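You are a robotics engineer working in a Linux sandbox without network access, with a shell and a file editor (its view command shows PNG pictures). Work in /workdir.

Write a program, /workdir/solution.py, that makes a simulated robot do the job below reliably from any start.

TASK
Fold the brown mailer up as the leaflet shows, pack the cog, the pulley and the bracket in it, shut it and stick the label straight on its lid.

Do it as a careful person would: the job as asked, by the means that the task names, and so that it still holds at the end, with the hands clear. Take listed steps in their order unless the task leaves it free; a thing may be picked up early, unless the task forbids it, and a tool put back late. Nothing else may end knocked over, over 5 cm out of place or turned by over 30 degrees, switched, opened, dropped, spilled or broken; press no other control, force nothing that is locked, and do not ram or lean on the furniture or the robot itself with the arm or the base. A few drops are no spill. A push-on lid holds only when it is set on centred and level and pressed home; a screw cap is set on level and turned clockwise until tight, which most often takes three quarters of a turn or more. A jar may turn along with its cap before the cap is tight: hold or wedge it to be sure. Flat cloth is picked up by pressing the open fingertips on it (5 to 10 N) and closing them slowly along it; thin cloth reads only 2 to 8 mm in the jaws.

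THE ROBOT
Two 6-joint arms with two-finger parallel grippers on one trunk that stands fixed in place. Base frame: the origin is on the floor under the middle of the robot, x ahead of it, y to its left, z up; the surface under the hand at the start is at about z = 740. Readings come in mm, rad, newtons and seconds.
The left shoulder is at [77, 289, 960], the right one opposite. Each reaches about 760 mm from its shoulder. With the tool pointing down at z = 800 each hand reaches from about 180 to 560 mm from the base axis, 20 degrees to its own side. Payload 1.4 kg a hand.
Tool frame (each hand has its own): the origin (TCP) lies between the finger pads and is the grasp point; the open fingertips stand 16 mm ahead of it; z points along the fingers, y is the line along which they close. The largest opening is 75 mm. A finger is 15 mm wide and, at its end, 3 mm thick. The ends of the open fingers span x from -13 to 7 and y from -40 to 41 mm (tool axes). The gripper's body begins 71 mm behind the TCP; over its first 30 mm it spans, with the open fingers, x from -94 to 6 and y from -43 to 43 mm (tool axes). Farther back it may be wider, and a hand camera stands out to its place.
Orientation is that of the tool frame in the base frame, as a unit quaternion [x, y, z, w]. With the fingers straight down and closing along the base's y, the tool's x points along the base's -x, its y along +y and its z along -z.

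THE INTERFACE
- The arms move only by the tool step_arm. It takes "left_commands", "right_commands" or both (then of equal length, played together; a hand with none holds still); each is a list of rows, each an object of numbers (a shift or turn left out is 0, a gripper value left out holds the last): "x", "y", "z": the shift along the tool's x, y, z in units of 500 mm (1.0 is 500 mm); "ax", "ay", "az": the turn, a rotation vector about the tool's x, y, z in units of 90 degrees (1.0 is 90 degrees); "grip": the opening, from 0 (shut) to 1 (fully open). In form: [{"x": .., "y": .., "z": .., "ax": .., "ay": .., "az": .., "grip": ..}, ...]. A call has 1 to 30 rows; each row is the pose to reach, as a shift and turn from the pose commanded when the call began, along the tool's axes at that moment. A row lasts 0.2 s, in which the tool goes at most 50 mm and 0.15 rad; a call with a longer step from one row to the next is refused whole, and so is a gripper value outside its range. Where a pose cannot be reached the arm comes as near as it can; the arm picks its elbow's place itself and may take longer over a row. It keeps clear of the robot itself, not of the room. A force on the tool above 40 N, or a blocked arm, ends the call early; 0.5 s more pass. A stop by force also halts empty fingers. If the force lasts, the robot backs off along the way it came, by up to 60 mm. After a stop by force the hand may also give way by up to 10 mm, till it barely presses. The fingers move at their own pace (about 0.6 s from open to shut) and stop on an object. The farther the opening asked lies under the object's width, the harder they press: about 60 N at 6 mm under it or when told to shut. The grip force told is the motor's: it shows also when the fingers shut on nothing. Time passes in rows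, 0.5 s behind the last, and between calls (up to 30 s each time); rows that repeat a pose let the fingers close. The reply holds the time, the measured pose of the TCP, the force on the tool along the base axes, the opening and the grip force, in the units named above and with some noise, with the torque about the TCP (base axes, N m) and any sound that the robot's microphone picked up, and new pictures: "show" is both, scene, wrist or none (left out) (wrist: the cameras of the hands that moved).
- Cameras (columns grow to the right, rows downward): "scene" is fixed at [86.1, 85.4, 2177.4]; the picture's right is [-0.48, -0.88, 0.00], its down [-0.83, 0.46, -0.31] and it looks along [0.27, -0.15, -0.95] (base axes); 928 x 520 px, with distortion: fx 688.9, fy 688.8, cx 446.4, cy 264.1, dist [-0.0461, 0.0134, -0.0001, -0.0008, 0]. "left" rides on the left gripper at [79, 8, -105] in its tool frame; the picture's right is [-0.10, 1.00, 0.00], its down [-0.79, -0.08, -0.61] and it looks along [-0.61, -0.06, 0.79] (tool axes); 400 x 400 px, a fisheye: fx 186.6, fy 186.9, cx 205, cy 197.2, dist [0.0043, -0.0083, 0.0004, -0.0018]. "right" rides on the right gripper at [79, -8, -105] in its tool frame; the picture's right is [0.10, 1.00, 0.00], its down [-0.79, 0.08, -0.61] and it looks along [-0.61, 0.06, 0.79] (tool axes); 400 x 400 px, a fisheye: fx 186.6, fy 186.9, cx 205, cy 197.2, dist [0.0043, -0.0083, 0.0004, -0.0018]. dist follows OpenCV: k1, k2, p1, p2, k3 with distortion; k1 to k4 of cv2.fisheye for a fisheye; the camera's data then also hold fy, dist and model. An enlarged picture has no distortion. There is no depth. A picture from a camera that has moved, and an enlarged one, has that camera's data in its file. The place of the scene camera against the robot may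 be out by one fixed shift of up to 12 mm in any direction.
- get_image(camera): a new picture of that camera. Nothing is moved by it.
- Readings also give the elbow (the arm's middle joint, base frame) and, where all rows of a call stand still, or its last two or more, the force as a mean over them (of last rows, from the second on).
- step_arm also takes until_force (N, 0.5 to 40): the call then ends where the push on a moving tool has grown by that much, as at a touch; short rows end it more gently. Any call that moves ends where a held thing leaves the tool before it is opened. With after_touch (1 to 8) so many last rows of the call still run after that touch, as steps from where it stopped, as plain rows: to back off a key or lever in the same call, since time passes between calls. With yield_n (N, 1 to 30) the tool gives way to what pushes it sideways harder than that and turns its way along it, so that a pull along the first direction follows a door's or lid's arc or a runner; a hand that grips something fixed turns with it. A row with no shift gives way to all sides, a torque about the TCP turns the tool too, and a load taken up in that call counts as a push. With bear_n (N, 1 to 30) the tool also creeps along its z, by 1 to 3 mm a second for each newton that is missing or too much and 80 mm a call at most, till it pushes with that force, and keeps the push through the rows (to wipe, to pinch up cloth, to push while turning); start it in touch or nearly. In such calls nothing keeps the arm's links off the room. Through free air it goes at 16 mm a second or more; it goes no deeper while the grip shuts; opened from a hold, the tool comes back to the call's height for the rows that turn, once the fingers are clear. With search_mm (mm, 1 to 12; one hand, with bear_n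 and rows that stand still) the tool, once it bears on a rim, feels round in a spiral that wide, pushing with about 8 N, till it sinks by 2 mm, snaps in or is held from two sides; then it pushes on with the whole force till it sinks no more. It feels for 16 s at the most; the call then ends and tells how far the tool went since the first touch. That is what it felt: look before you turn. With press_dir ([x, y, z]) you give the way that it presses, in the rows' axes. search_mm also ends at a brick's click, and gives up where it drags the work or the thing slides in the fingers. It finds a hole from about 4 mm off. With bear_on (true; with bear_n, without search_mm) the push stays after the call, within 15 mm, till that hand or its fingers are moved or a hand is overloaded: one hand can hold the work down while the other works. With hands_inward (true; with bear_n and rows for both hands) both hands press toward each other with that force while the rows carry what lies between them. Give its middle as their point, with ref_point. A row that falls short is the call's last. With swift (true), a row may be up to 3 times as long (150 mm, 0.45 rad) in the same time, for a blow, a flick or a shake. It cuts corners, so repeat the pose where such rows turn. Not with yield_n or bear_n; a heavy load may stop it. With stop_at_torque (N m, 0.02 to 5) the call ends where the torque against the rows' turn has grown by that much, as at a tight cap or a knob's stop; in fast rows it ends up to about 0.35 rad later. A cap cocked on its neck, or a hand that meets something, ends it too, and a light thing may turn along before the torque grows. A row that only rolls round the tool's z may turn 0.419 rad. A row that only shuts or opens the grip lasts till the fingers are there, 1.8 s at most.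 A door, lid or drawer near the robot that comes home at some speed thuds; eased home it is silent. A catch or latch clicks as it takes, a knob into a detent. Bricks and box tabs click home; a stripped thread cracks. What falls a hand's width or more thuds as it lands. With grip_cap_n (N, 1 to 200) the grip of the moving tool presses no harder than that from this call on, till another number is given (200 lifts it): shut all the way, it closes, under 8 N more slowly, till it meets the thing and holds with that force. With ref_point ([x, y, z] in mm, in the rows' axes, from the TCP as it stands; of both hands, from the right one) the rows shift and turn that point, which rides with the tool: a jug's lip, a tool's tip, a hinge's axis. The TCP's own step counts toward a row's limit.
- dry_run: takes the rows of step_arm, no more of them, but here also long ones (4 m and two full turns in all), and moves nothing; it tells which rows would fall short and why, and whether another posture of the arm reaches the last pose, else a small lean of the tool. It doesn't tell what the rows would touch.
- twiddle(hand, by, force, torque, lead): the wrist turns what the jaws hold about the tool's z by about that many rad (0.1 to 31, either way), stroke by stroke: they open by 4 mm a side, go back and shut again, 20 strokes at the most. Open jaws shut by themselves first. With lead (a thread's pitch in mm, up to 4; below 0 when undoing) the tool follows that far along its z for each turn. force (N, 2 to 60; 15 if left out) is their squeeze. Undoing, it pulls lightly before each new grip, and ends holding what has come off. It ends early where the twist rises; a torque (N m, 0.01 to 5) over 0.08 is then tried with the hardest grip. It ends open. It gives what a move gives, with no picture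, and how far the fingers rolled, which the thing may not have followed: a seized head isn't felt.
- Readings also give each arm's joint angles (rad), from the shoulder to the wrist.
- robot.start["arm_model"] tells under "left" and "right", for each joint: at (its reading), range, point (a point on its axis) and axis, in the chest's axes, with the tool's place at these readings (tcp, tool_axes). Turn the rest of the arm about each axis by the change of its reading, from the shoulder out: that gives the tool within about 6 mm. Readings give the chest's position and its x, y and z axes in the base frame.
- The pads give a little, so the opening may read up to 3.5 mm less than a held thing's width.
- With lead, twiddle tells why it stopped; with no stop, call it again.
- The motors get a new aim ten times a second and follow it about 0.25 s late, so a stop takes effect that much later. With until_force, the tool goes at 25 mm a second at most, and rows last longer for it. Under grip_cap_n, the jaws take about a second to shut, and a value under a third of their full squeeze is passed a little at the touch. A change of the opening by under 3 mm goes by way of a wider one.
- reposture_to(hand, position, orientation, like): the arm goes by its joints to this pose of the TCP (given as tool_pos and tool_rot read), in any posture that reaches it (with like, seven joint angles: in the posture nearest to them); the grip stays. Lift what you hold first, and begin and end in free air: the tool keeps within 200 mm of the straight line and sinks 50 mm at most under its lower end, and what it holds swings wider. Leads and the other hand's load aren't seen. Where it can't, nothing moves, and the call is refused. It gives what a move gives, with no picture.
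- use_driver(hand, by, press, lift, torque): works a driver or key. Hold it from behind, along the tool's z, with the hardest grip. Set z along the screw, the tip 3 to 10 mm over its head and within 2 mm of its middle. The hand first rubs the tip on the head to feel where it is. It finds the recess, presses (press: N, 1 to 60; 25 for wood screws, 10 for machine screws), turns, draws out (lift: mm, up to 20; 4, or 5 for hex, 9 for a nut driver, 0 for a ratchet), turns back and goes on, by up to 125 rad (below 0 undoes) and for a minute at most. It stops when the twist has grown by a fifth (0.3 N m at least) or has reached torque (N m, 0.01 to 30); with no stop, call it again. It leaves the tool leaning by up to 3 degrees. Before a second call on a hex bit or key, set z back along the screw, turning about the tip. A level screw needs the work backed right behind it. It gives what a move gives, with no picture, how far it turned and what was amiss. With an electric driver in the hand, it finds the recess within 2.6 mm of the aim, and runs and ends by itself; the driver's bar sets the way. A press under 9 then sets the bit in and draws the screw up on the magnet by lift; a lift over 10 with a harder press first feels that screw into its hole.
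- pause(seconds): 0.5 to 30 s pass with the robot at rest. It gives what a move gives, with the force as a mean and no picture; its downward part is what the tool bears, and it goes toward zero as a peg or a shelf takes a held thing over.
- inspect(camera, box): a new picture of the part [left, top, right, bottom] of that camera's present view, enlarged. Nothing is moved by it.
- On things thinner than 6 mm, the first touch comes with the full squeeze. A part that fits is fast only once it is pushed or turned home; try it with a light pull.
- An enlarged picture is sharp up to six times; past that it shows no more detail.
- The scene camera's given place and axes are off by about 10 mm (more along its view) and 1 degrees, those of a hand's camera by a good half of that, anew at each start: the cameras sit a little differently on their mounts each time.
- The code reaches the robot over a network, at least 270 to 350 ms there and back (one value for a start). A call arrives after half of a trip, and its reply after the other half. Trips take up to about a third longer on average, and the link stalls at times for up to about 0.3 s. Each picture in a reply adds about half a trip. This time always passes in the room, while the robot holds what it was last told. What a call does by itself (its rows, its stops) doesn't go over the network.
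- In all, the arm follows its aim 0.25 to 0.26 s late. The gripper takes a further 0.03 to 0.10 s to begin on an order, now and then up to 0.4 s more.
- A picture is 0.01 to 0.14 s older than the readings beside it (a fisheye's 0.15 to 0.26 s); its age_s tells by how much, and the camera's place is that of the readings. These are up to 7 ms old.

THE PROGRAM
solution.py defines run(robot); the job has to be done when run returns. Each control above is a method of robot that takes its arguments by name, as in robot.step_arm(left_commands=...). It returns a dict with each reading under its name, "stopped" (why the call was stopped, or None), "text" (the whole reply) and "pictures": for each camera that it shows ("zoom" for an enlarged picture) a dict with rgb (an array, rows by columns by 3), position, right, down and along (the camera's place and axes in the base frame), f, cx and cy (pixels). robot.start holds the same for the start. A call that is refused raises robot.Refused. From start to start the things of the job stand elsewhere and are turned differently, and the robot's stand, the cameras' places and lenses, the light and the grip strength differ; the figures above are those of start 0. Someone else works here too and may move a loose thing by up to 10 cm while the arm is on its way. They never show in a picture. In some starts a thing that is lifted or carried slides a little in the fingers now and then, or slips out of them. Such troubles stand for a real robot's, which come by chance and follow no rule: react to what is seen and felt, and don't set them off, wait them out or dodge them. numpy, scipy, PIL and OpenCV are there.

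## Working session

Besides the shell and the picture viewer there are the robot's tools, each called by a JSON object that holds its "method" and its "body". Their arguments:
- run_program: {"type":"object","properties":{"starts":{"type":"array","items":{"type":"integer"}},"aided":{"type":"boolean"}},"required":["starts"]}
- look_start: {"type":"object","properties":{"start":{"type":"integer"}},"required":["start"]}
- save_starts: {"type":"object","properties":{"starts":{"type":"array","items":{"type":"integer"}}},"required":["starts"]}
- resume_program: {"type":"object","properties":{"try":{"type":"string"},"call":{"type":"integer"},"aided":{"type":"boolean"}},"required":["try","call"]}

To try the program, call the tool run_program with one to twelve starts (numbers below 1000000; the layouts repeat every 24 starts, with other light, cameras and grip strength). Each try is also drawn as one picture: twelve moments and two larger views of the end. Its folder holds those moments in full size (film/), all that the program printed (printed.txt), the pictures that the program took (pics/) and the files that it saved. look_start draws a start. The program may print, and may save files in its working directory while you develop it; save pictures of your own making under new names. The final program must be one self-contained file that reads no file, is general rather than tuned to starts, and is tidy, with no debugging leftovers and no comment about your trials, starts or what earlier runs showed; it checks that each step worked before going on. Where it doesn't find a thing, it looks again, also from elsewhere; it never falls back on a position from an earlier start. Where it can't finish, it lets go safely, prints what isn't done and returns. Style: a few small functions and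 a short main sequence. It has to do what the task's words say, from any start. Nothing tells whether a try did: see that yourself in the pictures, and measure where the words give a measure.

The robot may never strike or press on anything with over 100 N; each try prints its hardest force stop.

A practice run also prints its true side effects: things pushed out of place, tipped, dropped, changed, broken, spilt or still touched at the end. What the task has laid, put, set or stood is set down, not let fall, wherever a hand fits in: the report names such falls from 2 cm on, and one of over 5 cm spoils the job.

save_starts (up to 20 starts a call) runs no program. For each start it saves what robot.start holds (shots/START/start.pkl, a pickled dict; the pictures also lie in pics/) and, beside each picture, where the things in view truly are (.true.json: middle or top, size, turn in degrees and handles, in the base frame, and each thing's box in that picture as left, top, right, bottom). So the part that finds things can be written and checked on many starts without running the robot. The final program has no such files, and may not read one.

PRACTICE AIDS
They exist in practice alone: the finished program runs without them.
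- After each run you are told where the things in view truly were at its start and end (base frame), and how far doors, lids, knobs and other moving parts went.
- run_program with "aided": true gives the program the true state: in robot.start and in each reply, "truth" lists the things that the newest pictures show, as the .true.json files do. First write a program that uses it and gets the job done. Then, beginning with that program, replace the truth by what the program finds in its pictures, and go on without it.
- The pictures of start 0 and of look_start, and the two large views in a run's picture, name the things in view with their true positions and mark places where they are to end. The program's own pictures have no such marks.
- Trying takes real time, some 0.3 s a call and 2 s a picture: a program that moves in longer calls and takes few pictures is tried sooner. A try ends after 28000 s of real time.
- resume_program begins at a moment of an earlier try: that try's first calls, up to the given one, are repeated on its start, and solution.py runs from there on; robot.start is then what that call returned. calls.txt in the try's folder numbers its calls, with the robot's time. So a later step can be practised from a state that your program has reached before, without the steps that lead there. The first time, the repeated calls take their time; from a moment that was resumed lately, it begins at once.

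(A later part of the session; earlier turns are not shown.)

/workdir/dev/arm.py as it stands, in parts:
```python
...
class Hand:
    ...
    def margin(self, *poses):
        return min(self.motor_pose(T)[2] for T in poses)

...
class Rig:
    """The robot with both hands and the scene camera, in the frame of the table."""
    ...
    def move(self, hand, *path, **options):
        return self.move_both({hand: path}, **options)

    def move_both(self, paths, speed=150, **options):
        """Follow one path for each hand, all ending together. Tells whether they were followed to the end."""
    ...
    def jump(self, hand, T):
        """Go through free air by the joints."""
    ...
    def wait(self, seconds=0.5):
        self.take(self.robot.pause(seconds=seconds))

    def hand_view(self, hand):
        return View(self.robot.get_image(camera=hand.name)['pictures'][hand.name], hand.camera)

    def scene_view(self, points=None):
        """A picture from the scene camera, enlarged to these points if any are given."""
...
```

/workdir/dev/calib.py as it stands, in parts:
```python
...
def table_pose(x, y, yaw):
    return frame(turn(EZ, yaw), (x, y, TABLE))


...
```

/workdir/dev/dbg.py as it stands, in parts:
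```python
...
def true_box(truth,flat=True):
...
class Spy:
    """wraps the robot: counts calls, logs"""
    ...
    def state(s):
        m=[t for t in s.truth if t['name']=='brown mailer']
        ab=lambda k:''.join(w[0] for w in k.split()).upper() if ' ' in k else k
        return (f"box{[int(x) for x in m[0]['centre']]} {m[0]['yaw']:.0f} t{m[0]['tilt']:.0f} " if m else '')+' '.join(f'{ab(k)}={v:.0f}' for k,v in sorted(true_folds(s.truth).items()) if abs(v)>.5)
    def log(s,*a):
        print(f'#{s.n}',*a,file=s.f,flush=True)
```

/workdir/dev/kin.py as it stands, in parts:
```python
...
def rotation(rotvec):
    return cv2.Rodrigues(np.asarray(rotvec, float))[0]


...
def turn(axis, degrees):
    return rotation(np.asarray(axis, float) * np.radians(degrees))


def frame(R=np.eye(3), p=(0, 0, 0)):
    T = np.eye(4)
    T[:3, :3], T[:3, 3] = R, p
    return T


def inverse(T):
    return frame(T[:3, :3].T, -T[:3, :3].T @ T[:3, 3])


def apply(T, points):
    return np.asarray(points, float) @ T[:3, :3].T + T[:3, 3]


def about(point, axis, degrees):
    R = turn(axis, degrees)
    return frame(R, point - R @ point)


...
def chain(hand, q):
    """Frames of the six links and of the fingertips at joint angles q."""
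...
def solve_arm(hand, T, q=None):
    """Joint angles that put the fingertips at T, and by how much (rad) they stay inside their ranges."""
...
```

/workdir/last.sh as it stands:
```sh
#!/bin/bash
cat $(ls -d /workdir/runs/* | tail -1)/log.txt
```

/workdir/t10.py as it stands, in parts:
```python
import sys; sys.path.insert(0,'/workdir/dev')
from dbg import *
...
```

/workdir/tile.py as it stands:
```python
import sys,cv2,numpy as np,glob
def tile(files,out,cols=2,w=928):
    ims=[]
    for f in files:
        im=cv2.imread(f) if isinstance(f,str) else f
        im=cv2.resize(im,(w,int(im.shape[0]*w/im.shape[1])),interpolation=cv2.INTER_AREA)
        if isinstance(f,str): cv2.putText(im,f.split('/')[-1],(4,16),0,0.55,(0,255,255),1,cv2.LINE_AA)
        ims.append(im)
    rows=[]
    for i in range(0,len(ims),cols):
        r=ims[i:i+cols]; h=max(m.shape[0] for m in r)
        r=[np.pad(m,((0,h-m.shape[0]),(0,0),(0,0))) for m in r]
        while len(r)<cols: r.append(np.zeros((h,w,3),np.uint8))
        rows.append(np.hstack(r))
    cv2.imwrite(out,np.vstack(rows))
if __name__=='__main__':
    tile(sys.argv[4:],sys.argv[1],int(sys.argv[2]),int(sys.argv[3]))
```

View /workdir/v/a.png

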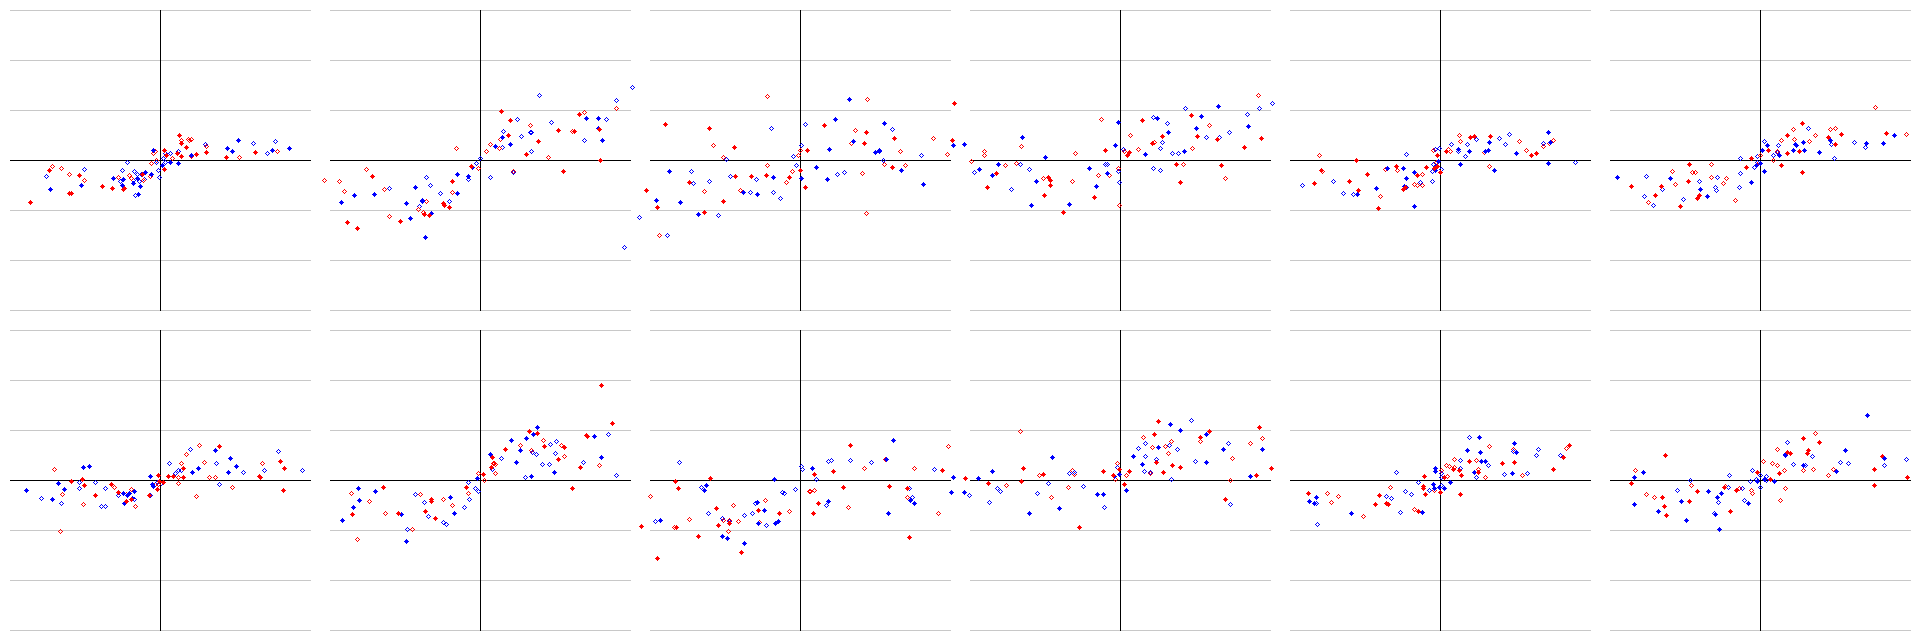

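```bash
cd /workdir; cat > solution.py <<'E'
import sys; sys.path.insert(0,'/workdir/dev')
from dbg import *
from calib import *
def run(robot):
    S=Spy(robot); rig=Rig(S); L,R=rig.hands
    (L.errors,R.errors),G,rig.scene.pose=pickle.load(open('/workdir/dev/cal14.pkl','rb'))
    B=G@true_box(S.truth)
    def P(p,z=-EZ,x=-EY): return B@frame(aim(z,x),p)
    def rep(tag,h,o=(0,0,0)): S.log(tag,'goal',apply(inverse(B)@h.goal,o).round(1),'is',apply(inverse(B)@h.pose,o).round(1),'F',(h.force@B[:3,:3]).round(1),S.state())
    rig.jump(R,P((220,0,100)))
    rig.jump(L,P((-60,30,100)))
    rig.move(L,0,P((-60,30,12)));rig.move(L,P((-60,30,-35)),speed=40);rep('L',L)
    o=(0,-37.5,0)
    def spat(p,tilt):
        a=np.radians(tilt)
        T=P(p,(-np.sin(a),0,-np.cos(a)),-EY)
        return T@frame(p=(0,37.5,0))
    rig.scene_view(apply(B,[(0,-120,0),(300,80,0),(0,80,0),(300,-120,0)]))
    for tilt,push in ((15,15),(15,28),(4,20),(28,20),(55,20)):
        rig.move(R,spat((245,20,30),tilt),spat((242,20,0),tilt))
        rig.move(R,spat((232-push,20,-1),tilt),speed=40);rep(f'{tilt} {push}',R,o)
        for z in (5,15):
            rig.move(R,spat((232-push,20,z),tilt),speed=40);rep('  R',R,o)
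        rig.move(R,spat((245,20,20),tilt));
    rig.move(R,spat((245,20,100),0),0)
    def front(a,r):
        a=np.radians(a);return P((60,-51.5-r*np.cos(a),r*np.sin(a)),(0,.5,-.87),-EX)
    rig.jump(R,front(50,130))
    rig.move(R,front(0,85),front(-10,80),front(-10,58))
    rig.hand_view(R)
    for top in (30,60,90,90,110,130):
        rig.move(R,*[front(a,55) for a in range(0 if top==30 else top-30,top+1,10)],speed=60);rep(f'top {top}',R)
        if top==90: rig.wait(5);rep('held',R)
        rig.move(R,*[front(a,55) for a in range(top,max(top-70,0)-1,-10)],speed=60);rep(f'back',R)
        rig.wait(5);S.log(S.state())
    rig.wait(30);S.log(S.state())
    rig.hand_view(R)
E
```

```text
(no output)
```

{"method": "run_program", "body": {"starts": [14], "aided": true}}

```text
start 14: the program crashed; ended at 48 s after 32 calls; force stops 0; side effects: post box is still touched; picture: runs/010_start14/film.png
truly, at the start (base frame, mm): brown mailer middle [342.0, 29.0, 741.0], turned -108.0 degrees; cog middle [511.0, 156.0, 748.0], turned -55.0 degrees; brown mailer inside top [346.0, 28.0, 743.0], turned -108.0 degrees; pulley middle [432.0, 298.0, 748.0], turned 138.0 degrees; bracket middle [541.0, 264.0, 748.0], turned -125.0 degrees; label middle [510.0, -414.0, 815.0], turned -96.0 degrees; brown mailer right outer wall middle [302.0, -92.0, 741.0], turned to -0.0 degrees (shut 90.0, open 0.0); brown mailer right wall top middle [290.0, -127.0, 741.0], turned to -0.0 degrees (shut 90.0, open 0.0); brown mailer right inner wall middle [279.0, -162.0, 741.0], turned to -0.0 degrees (shut 90.0, open 0.0); brown mailer right back ear middle [387.0, -104.0, 741.0], turned to 0.0 degrees (shut 90.0, open 0.0); brown mailer right front ear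 middle [227.0, -51.0, 741.0], turned to -0.0 degrees (shut 90.0, open 0.0); brown mailer back wall middle [424.0, 2.0, 741.0], turned to -0.0 degrees (shut 90.0, open 0.0); brown mailer right lid wing middle [469.0, -126.0, 741.0], turned to 0.0 degrees (shut 90.0, open 0.0); brown mailer front wall middle [262.0, 56.0, 741.0], turned to 0.0 degrees (shut 90.0, open 0.0); brown mailer lid middle [503.0, -24.0, 741.0], turned to -0.0 degrees (shut 90.0, open 0.0); brown mailer left back ear middle [458.0, 110.0, 741.0], turned to 0.0 degrees (shut 90.0, open 0.0)
truly, at the end (base frame, mm): brown mailer middle [342.0, 30.0, 741.0], turned -109.0 degrees; cog middle [511.0, 156.0, 748.0], turned -55.0 degrees; brown mailer inside top [346.0, 29.0, 743.0], turned -109.0 degrees; pulley middle [432.0, 298.0, 748.0], turned 138.0 degrees; bracket middle [541.0, 264.0, 748.0], turned -125.0 degrees; label middle [510.0, -414.0, 815.0], turned -96.0 degrees; brown mailer left back ear middle [458.0, 109.0, 742.0], turned to 0.0 degrees (shut 90.0, open 0.0); brown mailer left outer wall middle [384.0, 151.0, 742.0], turned to 0.0 degrees (shut 90.0, open 0.0); brown mailer back wall middle [423.0, 2.0, 741.0], turned to 0.0 degrees (shut 90.0, open 0.0); brown mailer left wall top middle [396.0, 186.0, 742.0], turned to -0.0 degrees (shut 90.0, open 0.0); brown mailer left front ear middle [299.0, 164.0, 742.0], turned to 0.0 degrees (shut 90.0, open 0.0); brown mailer front wall middle [262.0, 58.0, 742.0], turned to 0.0 degrees (shut 90.0, open 0.0); brown mailer right inner wall middle [277.0, -160.0, 743.0], turned to 1.2 degrees (shut 90.0, open 0.0); brown mailer left lid wing middle [537.0, 76.0, 742.0], turned to 0.0 degrees (shut 90.0, open 0.0); brown mailer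 left inner wall middle [408.0, 221.0, 742.0], turned to -0.0 degrees (shut 90.0, open 0.0); brown mailer right wall top middle [288.0, -126.0, 742.0], turned to 1.1 degrees (shut 90.0, open 0.0)
truly, parts that move: brown mailer right outer wall turns from 90 (shut) to 0 (open) degrees: -0 at the start, -0 to 3.8 on the way, -0 at the end; brown mailer right wall top turns from 90 (shut) to 0 (open) degrees: -0 at the start, -0 to 2.1 on the way, 1.1 at the end; brown mailer right inner wall turns from 90 (shut) to 0 (open) degrees: -0 at the start, -0 to 1.8 on the way, 1.2 at the end; brown mailer right back ear turns from 90 (shut) to 0 (open) degrees: 0 at the start, 0 to 0 on the way, 0 at the end; brown mailer right front ear turns from 90 (shut) to 0 (open) degrees: -0 at the start, -0 to -0 on the way, -0 at the end; brown mailer back wall turns from 90 (shut) to 0 (open) degrees: -0 at the start, -0 to -0 on the way, 0 at the end; brown mailer right lid wing turns from 90 (shut) to 0 (open) degrees: 0 at the start, 0 to 0 on the way, 0 at the end; brown mailer front wall turns from 90 (shut) to 0 (open) degrees: 0 at the start, 0 to 0 on the way, 0 at the end
Traceback (most recent call last):
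  File "solution.py", line 28, in run
    rig.jump(R,front(50,130))
    ~~~~~~~~^^^^^^^^^^^^^^^^^
  File "/workdir/dev/arm.py", line 140, in jump
    self.take(self.robot.reposture_to(hand=hand.name, position=tcp[:3, 3].tolist(),
              ~~~~~~~~~~~~~~~~~~~~~~~^^^^^^^^^^^^^^^^^^^^^^^^^^^^^^^^^^^^^^^^^^^^^^
  File "/workdir/dev/dbg.py", line 38, in call
    r=getattr(s._r,name)(**kw); s.n+=1; s.last=r
Refused: it found no way there; nothing moved
```

```bash
cd /workdir; ./last.sh
```

```text
#4 L goal [-60.  30. -35.] is [-58.9  32.5   0.1] F [-1.2 -2.2 14.5] box[342, 29, 741] -108 t0 
#7 15 15 goal [217.  20.  -1.] is [232.3  18.3  -0.7] F [ 4.7 -1.1  4.5] box[342, 29, 741] -108 t0 
#8   R goal [217.  20.   5.] is [232.4  17.    0.6] F [ 0.6  1.1 -0.9] box[342, 29, 741] -108 t0 
#9   R goal [217.  20.  15.] is [232.2  17.2  10.3] F [ 2.1  1.  -1.1] box[342, 29, 741] -108 t0 RI=1 RO=3 RT=1
#12 15 28 goal [204.  20.  -1.] is [231.3  18.4  -0.9] F [7.  0.5 5.3] box[342, 29, 741] -108 t0 RI=1 RT=1
#13   R goal [204.  20.   5.] is [231.2  17.8  -0.1] F [ 3.8  1.3 -2. ] box[342, 30, 741] -109 t0 RI=1 RT=1
#14   R goal [204.  20.  15.] is [230.9  17.8   8.2] F [ 3.9  0.3 -0.1] box[342, 30, 741] -109 t0 RI=2 RO=3 RT=2
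#17 4 20 goal [212.  20.  -1.] is [231.3  18.6   1.3] F [ 4.5 -0.3 -0.4] box[342, 30, 741] -109 t0 RI=2 RT=2
#18   R goal [212.  20.   5.] is [231.4  18.6   3.6] F [2.9 1.1 0.6] box[342, 30, 741] -109 t0 RI=2 RO=1 RT=2
#19   R goal [212.  20.  15.] is [230.6  18.6  11.9] F [ 3.2  1.7 -0.5] box[342, 30, 741] -109 t0 RI=2 RO=4 RT=2
#22 28 20 goal [212.  20.  -1.] is [237.8  20.5   0.1] F [ 9.4  2.8 13. ] box[342, 30, 741] -109 t0 RI=1 RT=1
#23   R goal [212.  20.   5.] is [231.6  18.2   1.3] F [ 4.6  1.3 -0.4] box[342, 30, 741] -109 t0 RI=1 RT=1
#24   R goal [212.  20.  15.] is [231.2  17.9   6.5] F [ 3.8  0.4 -0.2] box[342, 30, 741] -109 t0 RI=1 RO=2 RT=1
#27 55 20 goal [212.  20.  -1.] is [213.7  21.4  26.7] F [ 0.3  0.9 -0.1] box[342, 30, 741] -109 t0 RI=1 RT=1
#28   R goal [212.  20.   5.] is [214.4  19.1  31.5] F [-0.8 -0.2 -1.5] box[342, 30, 741] -109 t0 RI=1 RT=1
#29   R goal [212.  20.  15.] is [214.7  18.7  40. ] F [ 0.4  1.9 -1.6] box[342, 30, 741] -109 t0 RI=1 RT=1
```

```bash
cd /workdir; grep -v -E '^(left_|right_|chest|time|box|#)' runs/010_start14/full.txt | sort | uniq -c | sort -rn | grep -v 'joints allow' | head; grep -A26 '^#26 ' runs/010_start14/full.txt | grep -v left_; python3 tile.py v/a.jpg 2 900 runs/010_start14/film/{08,09,10,11}*
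```

```text
      1 right hand out of reach, approached as far as the arm can: row 5 (row 5: the arm would meet the robot's body; short by 11.0 mm and 0.0 rad)
      1 3.37 times; it has an f, cx and cy of its own
#26 step_arm {'right_commands': 6}
time: 38.7
right_tool_pos: [288.3, -200.4, 806.0]
right_tool_rot: [0.141, 0.878, 0.453, 0.065]
right_ft_force: [0.1, 0.0, 0.2]
right_ft_torque: [0.0, 0.02, 0.01]
right_opening: 75.0
right_gripper_force: 0.0
right_joint angles: [-0.185, 0.382, 0.0, 2.576, 0.023, 0.628, 0.215]
right_elbow: [177.1, -322.1, 1205.0]
right hand out of reach, approached as far as the arm can: row 5 (row 5: the arm would meet the robot's body; short by 11.0 mm and 0.0 rad)
right joints allow a turn about the tool's z of: [1.92, 0.0]
chest position: [-0.4, 0.2, 960.0]
chest axes: [[1.0, 0.0, 0.0002], [0.0, 1.0, 0.0], [-0.0002, 0.0, 1.0]]
box[342, 30, 741] -109 t0 RI=1 RT=1
#27 step_arm {'right_commands': 4}
time: 40.5
```

View /workdir/v/a.jpg

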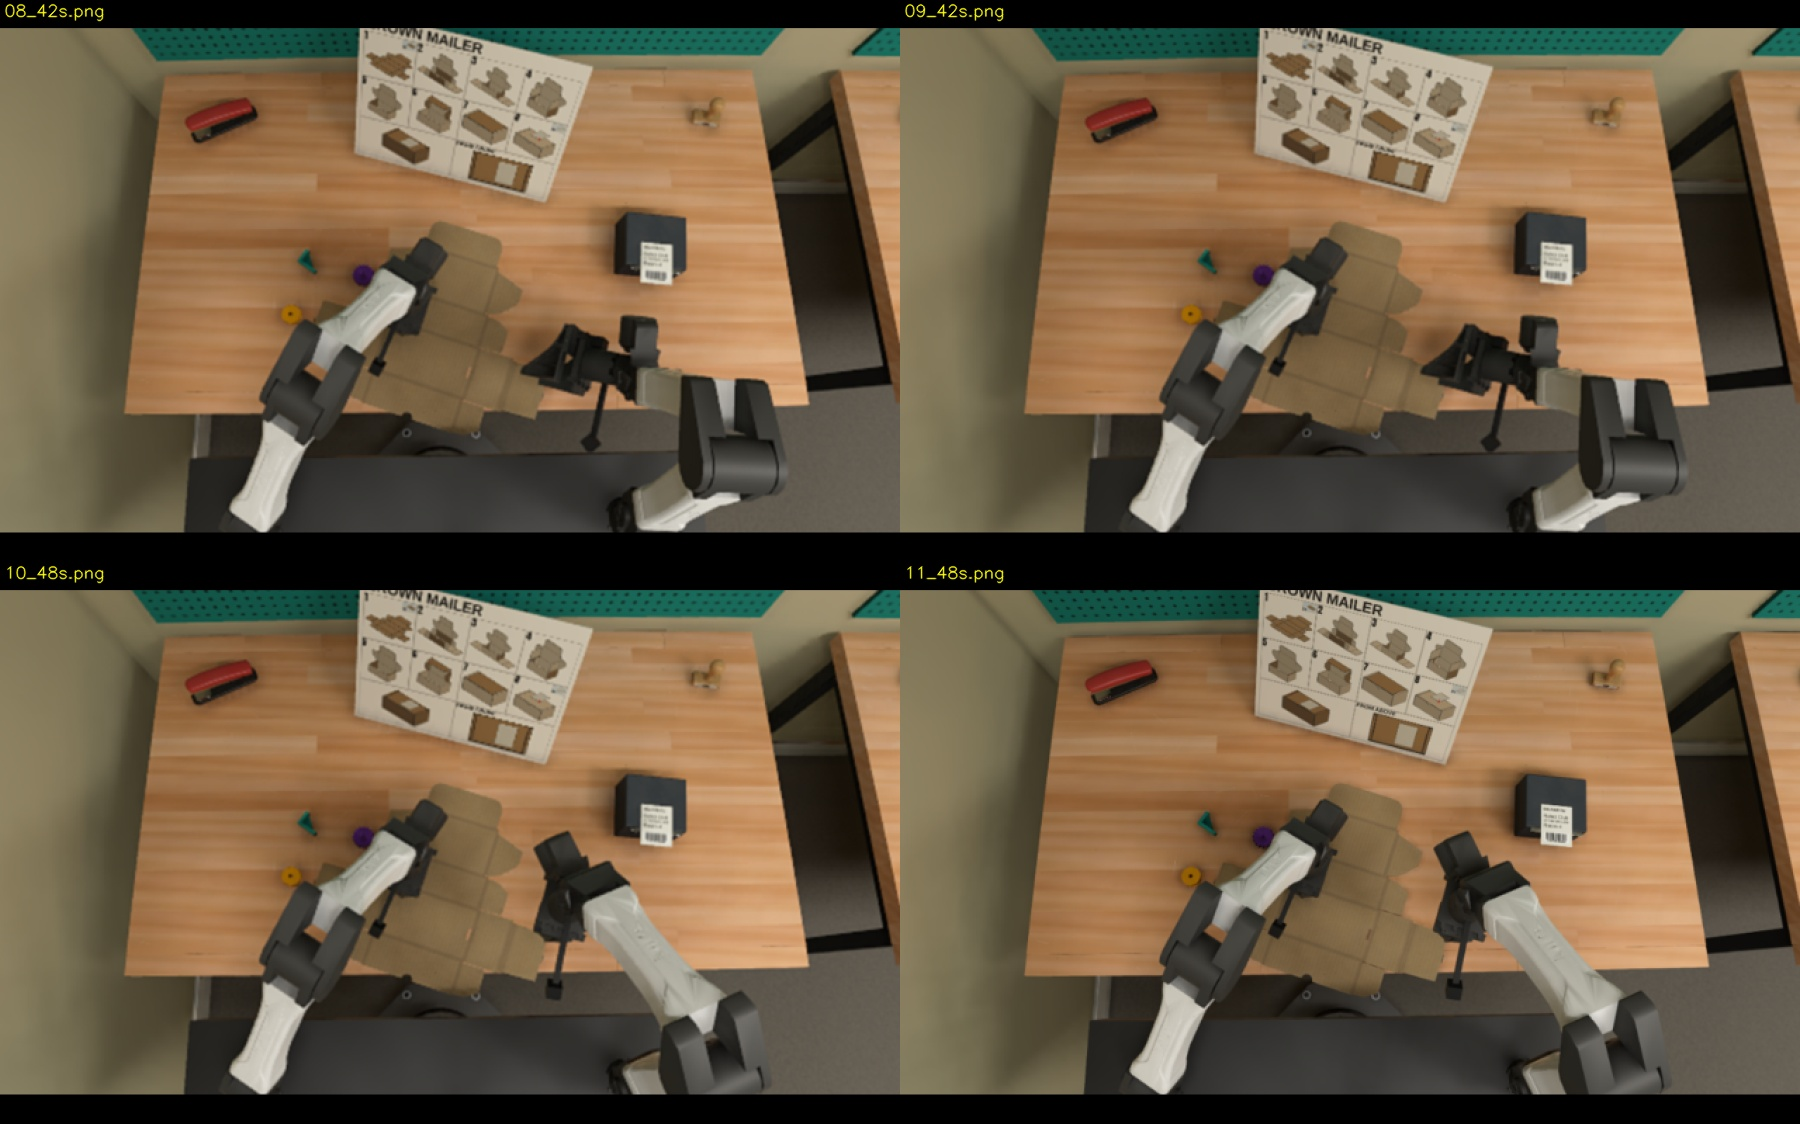

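```bash
cd /workdir; cat > solution.py <<'E'
import sys; sys.path.insert(0,'/workdir/dev')
from dbg import *
from calib import *
import traceback
def run(robot):
    S=Spy(robot)
    try: go(S)
    except Exception: S.log(traceback.format_exc()[-900:])
def go(S):
    rig=Rig(S); L,R=rig.hands
    (L.errors,R.errors),G,rig.scene.pose=pickle.load(open('/workdir/dev/cal14.pkl','rb'))
    B=G@true_box(S.truth)
    def P(p,z=-EZ,x=-EY): return B@frame(aim(z,x),p)
    def rep(tag,h,o=(0,0,0)): S.log(tag,'goal',apply(inverse(B)@h.goal,o).round(1),'is',apply(inverse(B)@h.pose,o).round(1),'F',(h.force@B[:3,:3]).round(1),S.state())
    rng=np.random.default_rng(0);D=[]
    def rnd(h,c,sp):
        while True:
            T=frame(rotation(np.r_[rng.normal(0,.5,2),0])@turn(EZ,rng.uniform(-180,180))@aim(-EZ,-EX),c+rng.uniform(-1,1,3)*sp)
            if h.margin(T)>.15 and T[2,2]<-.5: return T
    def probe(h,d):
        rows=[dict(zip('xyz',map(float,h.command[:3,:3].T@d*(i+1)/30/500))) for i in range(30)]
        D.append((h.name,L.command_q,R.command_q,L.grip,R.grip,d,S.dry_run(**{h.name+'_commands':rows})['text']))
    rig.jump(L,frame(aim(-EZ,-EX),(250,520,950)))
    for i in range(25):
        try: rig.jump(R,rnd(R,vec(350,-120,850),vec(10,80,25)))
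        except S.Refused: continue
        for z in (0,-60,-110): probe(R,vec(-200,0,z))
    for i in range(40):
        if i==20: rig.move_both({L:[0],R:[0]})
        try: rig.jump(R,rnd(R,vec(340,-150,860),vec(30,10,25)));rig.jump(L,rnd(L,vec(340,80,860),vec(30,10,25)))
        except S.Refused: continue
        for x in (-60,0,40): probe(R,vec(x,210,0))
    pickle.dump(D,open('probe.pkl','wb'))
    rig.jump(L,P((-200,0,150)))
    rig.jump(R,P((0,40,100),x=EX))
    rig.scene_view(apply(B,[(-100,-120,0),(200,80,0),(-100,80,0),(200,-120,0)]))
    rig.move(R,75,P((0,40,10),x=EX));rig.move(R,P((0,40,-5),x=EX),speed=40);rep('R',R)
    B=G@table_pose(400,-50,-100)
    rig.move(R,P((0,40,-5),x=EX),speed=50);rep('R',R)
    rig.move(R,P((0,40,80),x=EX));rep('R',R)
    B=G@true_box(S.truth)
    o=(0,-37.5,0)
    def front(a,r,tilt=10,z=0):
        a=np.radians(a);t=np.radians(tilt)
        return P((55,-51.5-r*np.cos(a),r*np.sin(a)+z),(0,np.sin(t),-np.cos(t)),EX)@frame(p=(0,-37.5,0))
    o=(0,37.5,0)
    rig.move(R,front(30,100))
    z=(.6,0,-.8)
    rig.jump(L,P((-80,35,100),z))
    rig.move(L,0,P((-80,35,12),z));rig.move(L,P((-80,35,-35),z),speed=40);rep('L',L)
    rig.scene_view(apply(B,[(-100,-120,0),(100,-50,0),(-100,-50,0),(100,-120,0)]))
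    rig.move(R,front(10,80),front(0,76));rig.move(R,front(0,50,z=-1),speed=40);rep('push',R,o)
    for a in (10,20,30,45,60,75):
        rig.move(R,front(a,52),speed=40);rep(f'a{a}',R,o)
    rig.hand_view(L)
    rig.move(R,front(70,100),front(10,90));rep('free',R,o)
    pickle.dump((rig.hands,rig.scene,B,G),open('state.pkl','wb'))
E
```

```text
(no output)
```

{"method": "run_program", "body": {"starts": [14], "aided": true}}

```text
start 14: the program ran to its end; ended at 251 s after 306 calls; force stops 0; side effects: post box is still touched; picture: runs/011_start14/film.png
truly, at the start (base frame, mm): brown mailer middle [342.0, 29.0, 741.0], turned -108.0 degrees; cog middle [511.0, 156.0, 748.0], turned -55.0 degrees; brown mailer inside top [346.0, 28.0, 743.0], turned -108.0 degrees; pulley middle [432.0, 298.0, 748.0], turned 138.0 degrees; bracket middle [541.0, 264.0, 748.0], turned -125.0 degrees; label middle [510.0, -414.0, 815.0], turned -96.0 degrees; brown mailer right outer wall middle [302.0, -92.0, 741.0], turned to -0.0 degrees (shut 90.0, open 0.0); brown mailer right wall top middle [290.0, -127.0, 741.0], turned to -0.0 degrees (shut 90.0, open 0.0); brown mailer right inner wall middle [279.0, -162.0, 741.0], turned to -0.0 degrees (shut 90.0, open 0.0); brown mailer right back ear middle [387.0, -104.0, 741.0], turned to 0.0 degrees (shut 90.0, open 0.0); brown mailer right front ear middle [227.0, -51.0, 741.0], turned to -0.0 degrees (shut 90.0, open 0.0); brown mailer back wall middle [424.0, 2.0, 741.0], turned to -0.0 degrees (shut 90.0, open 0.0); brown mailer right lid wing middle [469.0, -126.0, 741.0], turned to 0.0 degrees (shut 90.0, open 0.0); brown mailer front wall middle [262.0, 56.0, 741.0], turned to 0.0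 degrees (shut 90.0, open 0.0); brown mailer lid middle [503.0, -24.0, 741.0], turned to -0.0 degrees (shut 90.0, open 0.0); brown mailer left back ear middle [458.0, 110.0, 741.0], turned to 0.0 degrees (shut 90.0, open 0.0)
truly, at the end (base frame, mm): brown mailer middle [369.0, -5.0, 741.0], turned -106.0 degrees; cog middle [511.0, 156.0, 748.0], turned -55.0 degrees; brown mailer inside top [373.0, -6.0, 743.0], turned -106.0 degrees; bracket middle [541.0, 264.0, 748.0], turned -125.0 degrees; label middle [510.0, -414.0, 815.0], turned -96.0 degrees; brown mailer left outer wall middle [404.0, 118.0, 742.0], turned to 0.0 degrees (shut 90.0, open 0.0); brown mailer left back ear middle [481.0, 81.0, 742.0], turned to 0.1 degrees (shut 90.0, open 0.0); brown mailer front wall middle [287.0, 19.0, 742.0], turned to -0.0 degrees (shut 90.0, open 0.0); brown mailer left wall top middle [415.0, 154.0, 742.0], turned to 0.0 degrees (shut 90.0, open 0.0); brown mailer right front ear middle [257.0, -90.0, 742.0], turned to 0.0 degrees (shut 90.0, open 0.0); brown mailer back wall middle [452.0, -28.0, 741.0], turned to 0.0 degrees (shut 90.0, open 0.0); brown mailer left inner wall middle [425.0, 189.0, 742.0], turned to 0.0 degrees (shut 90.0, open 0.0); brown mailer left front ear middle [319.0, 127.0, 742.0], turned to 0.0 degrees (shut 90.0, open 0.0); brown mailer left lid wing middle [561.0, 52.0, 742.0], turned to 0.1 degrees (shut 90.0, open 0.0); brown mailer right outer wall middle [334.0, -127.0, 742.0], turned to -0.0 degrees (shut 90.0, open 0.0); brown mailer lid middle [532.0, -51.0, 742.0], turned to -0.0 degrees (shut 90.0, open 0.0)
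truly, parts that move: brown mailer right outer wall turns from 90 (shut) to 0 (open) degrees: -0 at the start, -0 to -0 on the way, -0 at the end; brown mailer right wall top turns from 90 (shut) to 0 (open) degrees: -0 at the start, -0 to -0 on the way, 0 at the end; brown mailer right inner wall turns from 90 (shut) to 0 (open) degrees: -0 at the start, -0 to -0 on the way, 0 at the end; brown mailer right back ear turns from 90 (shut) to 0 (open) degrees: 0 at the start, 0 to 0.1 on the way, 0.1 at the end; brown mailer right front ear turns from 90 (shut) to 0 (open) degrees: -0 at the start, -0 to -0 on the way, 0 at the end; brown mailer back wall turns from 90 (shut) to 0 (open) degrees: -0 at the start, -0 to -0 on the way, 0 at the end; brown mailer right lid wing turns from 90 (shut) to 0 (open) degrees: 0 at the start, 0 to 0.1 on the way, 0.1 at the end; brown mailer front wall turns from 90 (shut) to 0 (open) degrees: 0 at the start, 0 to 0 on the way, -0 at the end
```

```bash
cd /workdir; ./last.sh; python3 -c "
import pickle
D=pickle.load(open('runs/011_start14/probe.pkl','rb'));print(len(D))
for d in D[::17]: print(d[-1][:330])"
```

```text
#284 R goal [ 0. 40. -5.] is [-1.7 41.1  1.1] F [-1.1  1.1  2.5] box[342, 29, 741] -108 t0 
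#285 R goal [ 0. 40. -5.] is [-5.6 39.2  1.1] F [ 2.8 -4.1  2.4] box[365, 4, 741] -109 t0 
#286 R goal [ 0. 40. 80.] is [-0.2 37.3 76.1] F [-0.8  0.2 -0.8] box[365, 4, 742] -109 t0 
#290 L goal [-80.  35. -35.] is [-76.7  37.9   0.9] F [-3.2 -2.1 10.6] box[365, 0, 741] -109 t0 
#293 push goal [  55.  -101.5   -1. ] is [  58.3 -108.8   -0.7] F [ 1.3 -0.7  0.4] box[369, -4, 741] -106 t0 
#294 a10 goal [  55.  -102.7    9. ] is [  56.  -107.4    6.3] F [ 0.2 -0.3  0.5] box[369, -4, 741] -106 t0 
#295 a20 goal [  55.  -100.4   17.8] is [  56.2 -104.9   14.3] F [-0.4 -0.4 -0.4] box[369, -4, 741] -106 t0 
#296 a30 goal [ 55.  -96.5  26. ] is [  55.6 -100.6   22.6] F [-0.9 -0.3 -0.2] box[369, -4, 741] -106 t0 
#297 a45 goal [ 55.  -88.3  36.8] is [ 54.7 -92.1  33. ] F [-0.4 -0.4 -0.4] box[369, -4, 741] -106 t0 
#298 a60 goal [ 55.  -77.5  45. ] is [ 55.6 -80.2  41. ] F [ 0.3 -0.1  0. ] box[369, -4, 741] -106 t0 
#299 a75 goal [ 55.  -65.   50.2] is [ 55.1 -68.3  46.7] F [ 0.3  1.  -0.4] box[369, -4, 741] -106 t0 
#301 free goal [  55.  -140.1   15.6] is [  53.  -141.2   18.4] F [-1.3  1.3  0.5] box[369, -5, 741] -106 t0 
180
right hand would fall short: row 28, 29, 30 (row 28: the arm would meet the robot's body; short by 7.0 mm and 0.0 rad; no clear posture reaches the last pose from here)
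right hand would fall short: row 13, 14, 15, 16, 17, 18, 19, 20, 21, 22, 23, 24, 25, 26, 27, 28, 29, 30 (row 13: the arm would meet the robot's body; short by 5.0 mm and 0.0 rad; no clear posture reaches the last pose from here)
right hand would fall short: row 19, 20, 21, 22, 23, 24, 25, 26, 27, 28, 29, 30 (row 19: the arm would meet the robot's body; short by 6.0 mm and 0.0 rad; no clear posture reaches the last pose from here)
right hand would fall short: row 23, 24, 25, 26, 27, 28, 29, 30 (row 23: the arm would meet the robot's body; short by 9.0 mm and 0.0 rad; no clear posture reaches the last pose from here)
right hand would fall short: row 19, 20, 21, 22, 23, 24, 25, 26, 27, 28, 29, 30 (row 19: the arm would meet the robot's body; short by 9.0 mm and 0.0 rad; no clear posture reaches the last pose from here)
every row is in reach
every row is in reach
right hand would fall short: row 11, 12, 13, 14, 15, 16, 17, 18, 19, 20, 21, 22, 23, 24, 25, 26, 27, 28, 29, 30 (row 11: the arm would meet the other arm; short by 10.0 mm and 0.0 rad; no clear posture reaches the last pose from here)
right hand would fall short: row 27, 28, 29, 30 (row 27: the arm would meet the other arm; short by 9.0 mm and 0.0 rad; no clear posture reaches the last pose from here; it does with the tool turned by [-0.14, 0.175, 0.14] rad about the base axes)
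right hand would fall short: row 24, 25, 26, 27, 28, 29, 30 (row 24: the arm would meet the other arm; short by 4.0 mm and 0.0 rad; no clear posture reaches the last pose from here; it does with the tool turned by [0.105, 0.244, 0.0] rad about the base axes)
right hand would fall short: row 11, 12, 13, 14, 15, 16, 17, 18, 19, 20, 21, 22, 23, 24, 25, 26, 27, 28, 29, 30 (row 11: joint 4 at its end (1 is at the shoulder); short by 8.0 mm and 0.0 rad; no clear posture reaches the last pose from here; it does with the tool turned by [0.471, -0.192, -0.122] rad about the base axes)
```

```bash
cd /workdir; cat > dev/shape.py <<'E'
from dbg import *
from scipy.spatial import ConvexHull, cKDTree
def boxpts(x,y,z): return np.array([(a,b,c) for a in x for b in y for c in z],float)
def cyl(a,b,r,n=12):
    a,b=vec(*a),vec(*b);M=aim(b-a,(.3,.5,.81))
    ring=np.array([M@(r*np.cos(t),r*np.sin(t),0) for t in np.arange(n)*2*np.pi/n]);return np.vstack([a+ring,b+ring])
SEC=[(0,-6,2.8),(-20,-22,7.5),(-50,-48,19),(-63,-92,26),(-75,-92,26)]
def links(hand,q):
    s=SIDE[hand];y=300*s
    joints = (((60, y, 919), -s * EZ), ((80, y, 960), EY), ((80, y, 1224), EY),((325, y, 1284), EY), ((325, y, 1210), s * EX), ((325, y, 1175), s * EZ))
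    T=np.eye(4);o=[]
    for (p,a),an in zip(joints,np.degrees(q-Q_REST)):
        T=T@about(vec(*p),a,an);o.append(T@frame(p=(0,y,0)))
    return o
class Cv:
    def __init__(s,pts,step=8):
        h=ConvexHull(pts);s.v=pts;s.tri=h.simplices;s.n=h.equations[:,:3];s.eq=np.unique(h.equations.round(5),axis=0)
        P=[]
        for t in pts[h.simplices]:
            n=int(max(np.linalg.norm(t-np.roll(t,1,0),axis=1))/step)+1
            P+=[(i*t[0]+j*t[1]+(n-i-j)*t[2])/n for i in range(n+1) for j in range(n+1-i)]
        P=np.array(P);_,i=np.unique(np.round(P/(step*.7)),axis=0,return_index=True);s.p=np.vstack([P[i],pts])
FING={sg:[Cv(np.vstack([boxpts((a[1],6),(0,sg*a[2]),(a[0],)),boxpts((b[1],6),(0,sg*b[2]),(b[0],))]),4 if a[0]==0 else 7) for a,b in zip(SEC,SEC[1:])] for sg in (-1,1)}
TOOL={'body':Cv(boxpts((-94,6),(-45,45),(-95,-75))),'motor':Cv(cyl((-44,0,-95),(-44,0,-212),29))}
CAM={h:{'cam':Cv(boxpts((73,97),(8*SIDE[h]-11,8*SIDE[h]+11),(-140,-116))),'stalk':Cv(cyl((-15,0,-130),(80,8*SIDE[h],-130),5,4))} for h in HANDS}
ARM={'j5':(3,Cv(cyl((345,0,1210),(400,0,1210),30))),'l4':(3,Cv(np.vstack([cyl((325,-32,1284),(325,32,1284),30),boxpts((365,390),(-25,25),(1235,))]))),
     'fore':(2,Cv(np.vstack([cyl((120,0,1284),(300,0,1284),28)]),14)),'elbow':(2,Cv(np.vstack([cyl((80,-45,1224),(80,45,1224),35),cyl((125,-35,1280),(125,35,1280),30)]),14)),'upper':(1,Cv(cyl((80,0,960),(80,0,1224),35),20))}
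def parts(hand,q,grip,T=None):
    Ls=links(hand,q);T0=chain(hand,q)[2];T=T0 if T is None else T;C=T@inverse(T0)
    o=[(f'f{"+" if sg>0 else "-"}{i}',c,T@frame(p=(0,sg*grip/2,0))) for sg in FING for i,c in enumerate(FING[sg])]
    o+=[(n,c,T) for n,c in {**TOOL,**CAM[hand]}.items()]
    return o+[(n,c,C@Ls[i]) for n,(i,c) in ARM.items()]
def cloud(ps): return np.vstack([apply(T,c.p) for n,c,T in ps]),np.concatenate([[n]*len(c.p) for n,c,T in ps])
def arm_gap(a,b):
    A,na=cloud(a);B,nb=cloud(b);d,i=cKDTree(A).query(B,distance_upper_bound=80);k=d.argmin()
    return (d[k],na[i[k]],nb[k]) if d[k]<80 else (80,'','')
E
cat > t12.py <<'E'
import sys; sys.path.insert(0,'/workdir/dev')
from shape import *
import re
D=pickle.load(open('runs/011_start14/probe.pkl','rb'))
o=[];b=[]
for h,ql,qr,gl,gr,d,t in D:
    m=re.search(r'\(row (\d+): the arm would meet (the \w+)',t)
    if not m: continue
    T=frame(p=d*(int(m[1])-.5)/30)@chain('right',qr)[2];q=solve_arm('right',T,qr)[0]
    pr=parts('right',q,gr)
    if m[2]=='the other':
        g=arm_gap(parts('left',ql,gl),pr);o.append(f'{g[1]}/{g[2]}:{g[0]:.0f}')
    else:
        P,n=cloud(pr);k=(P[:,2]>865)&(P[:,2]<900);i=P[k,0].argmin();j=np.where(n=='cam')[0]
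        b.append(f'{n[k][i]}:{P[k][i,0]:.0f}(c{P[j,0].min():.0f},{P[j,2].mean():.0f})')
print(*sorted(o));print(*sorted(b))
E
python3 t12.py
```

```text
body/body:1 body/body:10 body/body:10 body/body:10 body/body:10 body/body:15 body/body:16 body/body:3 body/body:4 body/body:5 body/body:8 body/cam:1 body/f+3:0 body/f+3:1 body/f-2:1 body/f-2:1 body/f-2:2 body/f-2:4 body/f-3:1 body/stalk:1 cam/body:1 cam/j5:17 cam/j5:2 cam/j5:2 cam/j5:3 cam/j5:4 cam/motor:1 f+2/body:1 f+2/body:11 f+2/f+2:0 f+3/body:1 f+3/body:2 f+3/body:4 f+3/f+1:3 f+3/f+1:4 f+3/j5:1 f+3/j5:2 f+3/j5:2 f-1/f+2:1 f-1/f+2:1 f-2/body:1 f-2/f-2:1 f-2/f-3:1 f-2/j5:2 f-3/body:1 f-3/f+1:1 f-3/f+3:10 f-3/f+3:2 f-3/f-2:0 j5/cam:10 j5/cam:10 j5/cam:12 j5/f-3:10 j5/j5:14 j5/j5:15 j5/j5:19 motor/body:1 motor/cam:1 motor/stalk:1 stalk/motor:1
body:165(c156,949) body:167(c278,987) body:169(c246,1014) body:175(c141,924) body:182(c217,945) body:186(c278,970) body:193(c164,958) body:193(c171,945) cam:102(c102,871) cam:102(c102,895) cam:118(c117,895) cam:121(c118,904) cam:125(c124,900) cam:131(c131,870) cam:134(c134,872) cam:134(c134,879) cam:141(c141,896) cam:145(c145,886) cam:148(c148,869) cam:160(c151,912) cam:164(c164,885) cam:53(c49,905) cam:62(c62,872) cam:87(c87,888) cam:90(c87,904) cam:91(c91,905) cam:94(c94,878) cam:94(c94,885) f+0:164(c134,934) f+1:135(c150,952) f+1:160(c141,1003) f+2:108(c249,986) f+2:118(c275,953) f+2:142(c67,967) f+2:145(c98,972) f+2:146(c197,1009) f+2:152(c104,967) f+2:155(c210,972) f+2:157(c141,960) f+3:110(c110,938) f+3:120(c116,980) f+3:120(c292,943) f+3:129(c68,924) f+3:143(c170,915) f+3:145(c302,940) f+3:146(c319,930) f+3:153(c111,933) f+3:157(c110,926) f+3:158(c157,907) f+3:159(c87,924) f+3:160(c183,891) f+3:80(c245,976) f-0:160(c91,1002) f-0:168(c164,1005) f-1:167(c155,986) f-2:148(c35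,954) f-2:152(c139,965) f-2:169(c171,983) f-3:138(c67,939) f-3:158(c145,922) f-3:164(c91,949) f-3:177(c155,941) motor:145(c259,991) motor:148(c252,997) motor:153(c246,1008) motor:166(c246,983) motor:171(c156,923) motor:176(c246,997) motor:181(c278,956) motor:286(c154,845)
```

```bash
cd /workdir; cat > t12.py <<'E'
import sys; sys.path.insert(0,'/workdir/dev')
from shape import *
import re
D=pickle.load(open('runs/011_start14/probe.pkl','rb'))
im=np.zeros((600,1200,3),np.float32)
for h,ql,qr,gl,gr,d,t in D:
    m=re.search(r'\(row (\d+): the arm would meet (the \w+)',t)
    if not m or m[2]=='the other' : continue
    T=frame(p=d*(int(m[1])-1)/30)@chain('right',qr)[2];q=solve_arm('right',T,qr)[0]
    P,n=cloud(parts('right',q,gr))
    for o,k in ((0,np.isin(n,['cam','stalk'])),(600,~np.isin(n,['cam','stalk']))):
        a=np.zeros_like(im)
        for p in P[k]:
            if p[0]<300: cv2.circle(a,(int(p[0]*2)+o,int((1020-p[2])*2)),5,(1,1,1),-1)
        im+=a
im=np.uint8(np.clip(np.sqrt(im)*60,0,255))
for x in range(0,1200,100): cv2.line(im,(x,0),(x,600),(0,120,120));cv2.putText(im,str(x%600//2),(x,12),0,.4,(0,255,255))
for y in range(40,600,100): cv2.line(im,(0,y),(1200,y),(0,120,120));cv2.putText(im,str(1020-y//2),(0,y),0,.4,(0,255,255))
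cv2.imwrite('v/a.png',im[:,:])
E
python3 t12.py
```

```text
(no output)
```

View /workdir/v/a.png

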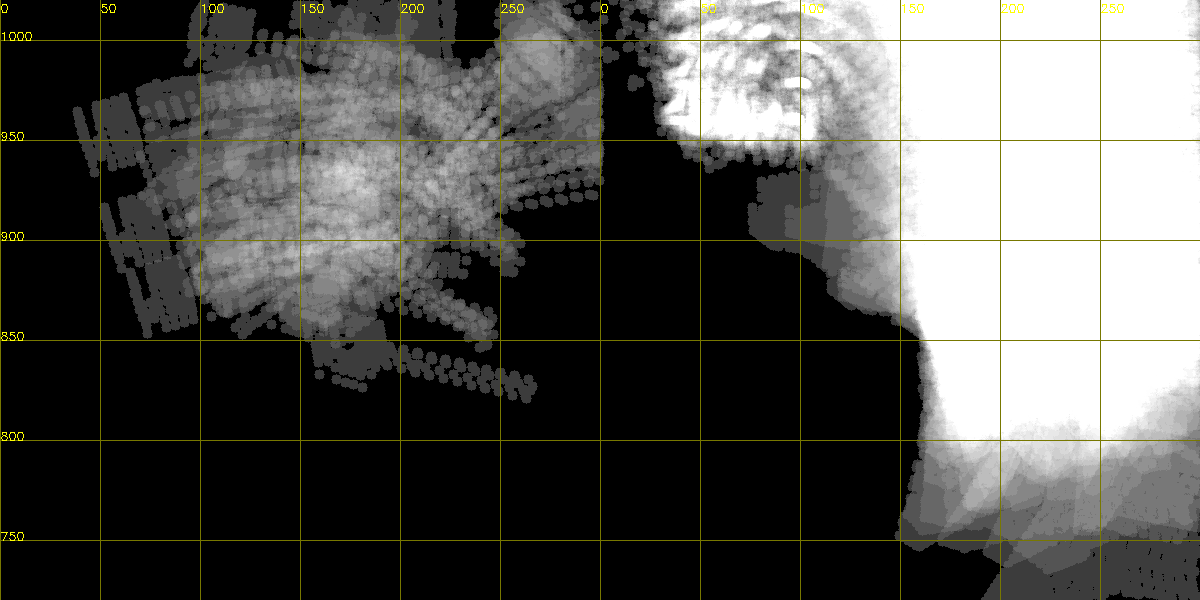

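```bash
cd /workdir; tail -1 runs/011_start14/calls.txt; cat > solution.py <<'E'
import sys; sys.path.insert(0,'/workdir/dev')
from shape import *
from calib import *
import traceback
def run(robot):
    S=Spy(robot,301)
    try: go(S)
    except Exception: S.log(traceback.format_exc()[-900:])
def go(S):
    rig=Rig.__new__(Rig);rig.robot=S
    rig.hands,rig.scene,B,G=pickle.load(open('/workdir/runs/011_start14/state.pkl','rb'));L,R=rig.left,rig.right=rig.hands
    def P(p,z=-EZ,x=-EY): return B@frame(aim(z,x),p)
    def rep(tag,h,o=(0,0,0)): S.log(tag,'goal',apply(inverse(B)@h.goal,o).round(1),'is',apply(inverse(B)@h.pose,o).round(1),'F',(h.force@B[:3,:3]).round(1),S.state())
    rig.move(L,P((-80,35,40)));rig.move(R,P((150,-60,100),x=EX),0)
    K=[]
    for h,p,x in ((L,(-80,0),-EY),(R,(270,-20),EX)):
        rig.move(h,P((*p,30),x=x))
        for d in ((0,0,-15),(0,0,-30),(0,0,-45),(12,0,-45),(-12,0,-45),(0,12,-45),(0,-12,-45),(0,0,-30),(0,0,-15)):
            rig.move(h,P(vec(*p,0)+vec(*d)*(2 if h is R else 1,2 if h is R else 1,1),x=x),speed=50);rig.wait()
            K.append((h.name,h.command_q,h.q,h.force,S.last[h.name+'_ft_torque']))
        rig.move(h,P((*p,60),x=x))
    pickle.dump(K,open('K.pkl','wb'))
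    rig.scene_view();B=G@true_box(S.truth)
    z=(0,-.35,-.94)
    rig.move(L,(P((-40,75,30),x=-EX),75));rig.move(L,P((-40,40,10),x=-EX));rig.move(L,P((-40,40,-45),x=-EX),speed=40);rep('L',L)
    def front(a,r,tilt=10,z=0):
        a=np.radians(a);t=np.radians(tilt)
        return P((35,-51.5-r*np.cos(a),r*np.sin(a)+z),(0,np.sin(t),-np.cos(t)),EX)
    rig.move(R,front(30,100))
    rig.scene_view(apply(B,[(-100,-120,0),(100,-50,0),(-100,-50,0),(100,-120,0)]))
    B=G@true_box(S.truth)
    rig.move(R,front(10,80),front(0,76));rig.move(R,front(0,55,z=-1),speed=40);rep('push',R)
    for a in (10,20,30,40):
        rig.move(R,front(a,58),speed=40);rep(f'a{a}',R)
    rig.move(R,front(40,90),front(10,90));rep('free',R)
    rig.move(L,P((-40,40,30),x=-EX),P((-150,0,30),x=-EY));rig.move(L,P((-150,0,-35),x=-EY),speed=50)
    rig.move(R,front(3,75,35),front(3,55,35));rep('under',R)
    for top in (30,60,90,90,110,130):
        rig.move(R,*[front(a,55,35) for a in range(10 if top==30 else top-30,top+1,10)],speed=60);rig.wait();rep(f'top {top}',R)
        if top==90: rig.wait(5);rep('held',R)
        rig.move(R,*[front(a,55,35) for a in range(top,max(top-80,3)-1,-9)],speed=60);rep(f'back',R)
        rig.wait(5);S.log(S.state())
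    rig.wait(30);S.log(S.state())
    pickle.dump((rig.hands,rig.scene,B,G),open('state.pkl','wb'))
E
```

```text
301 251.0 s step_arm
```

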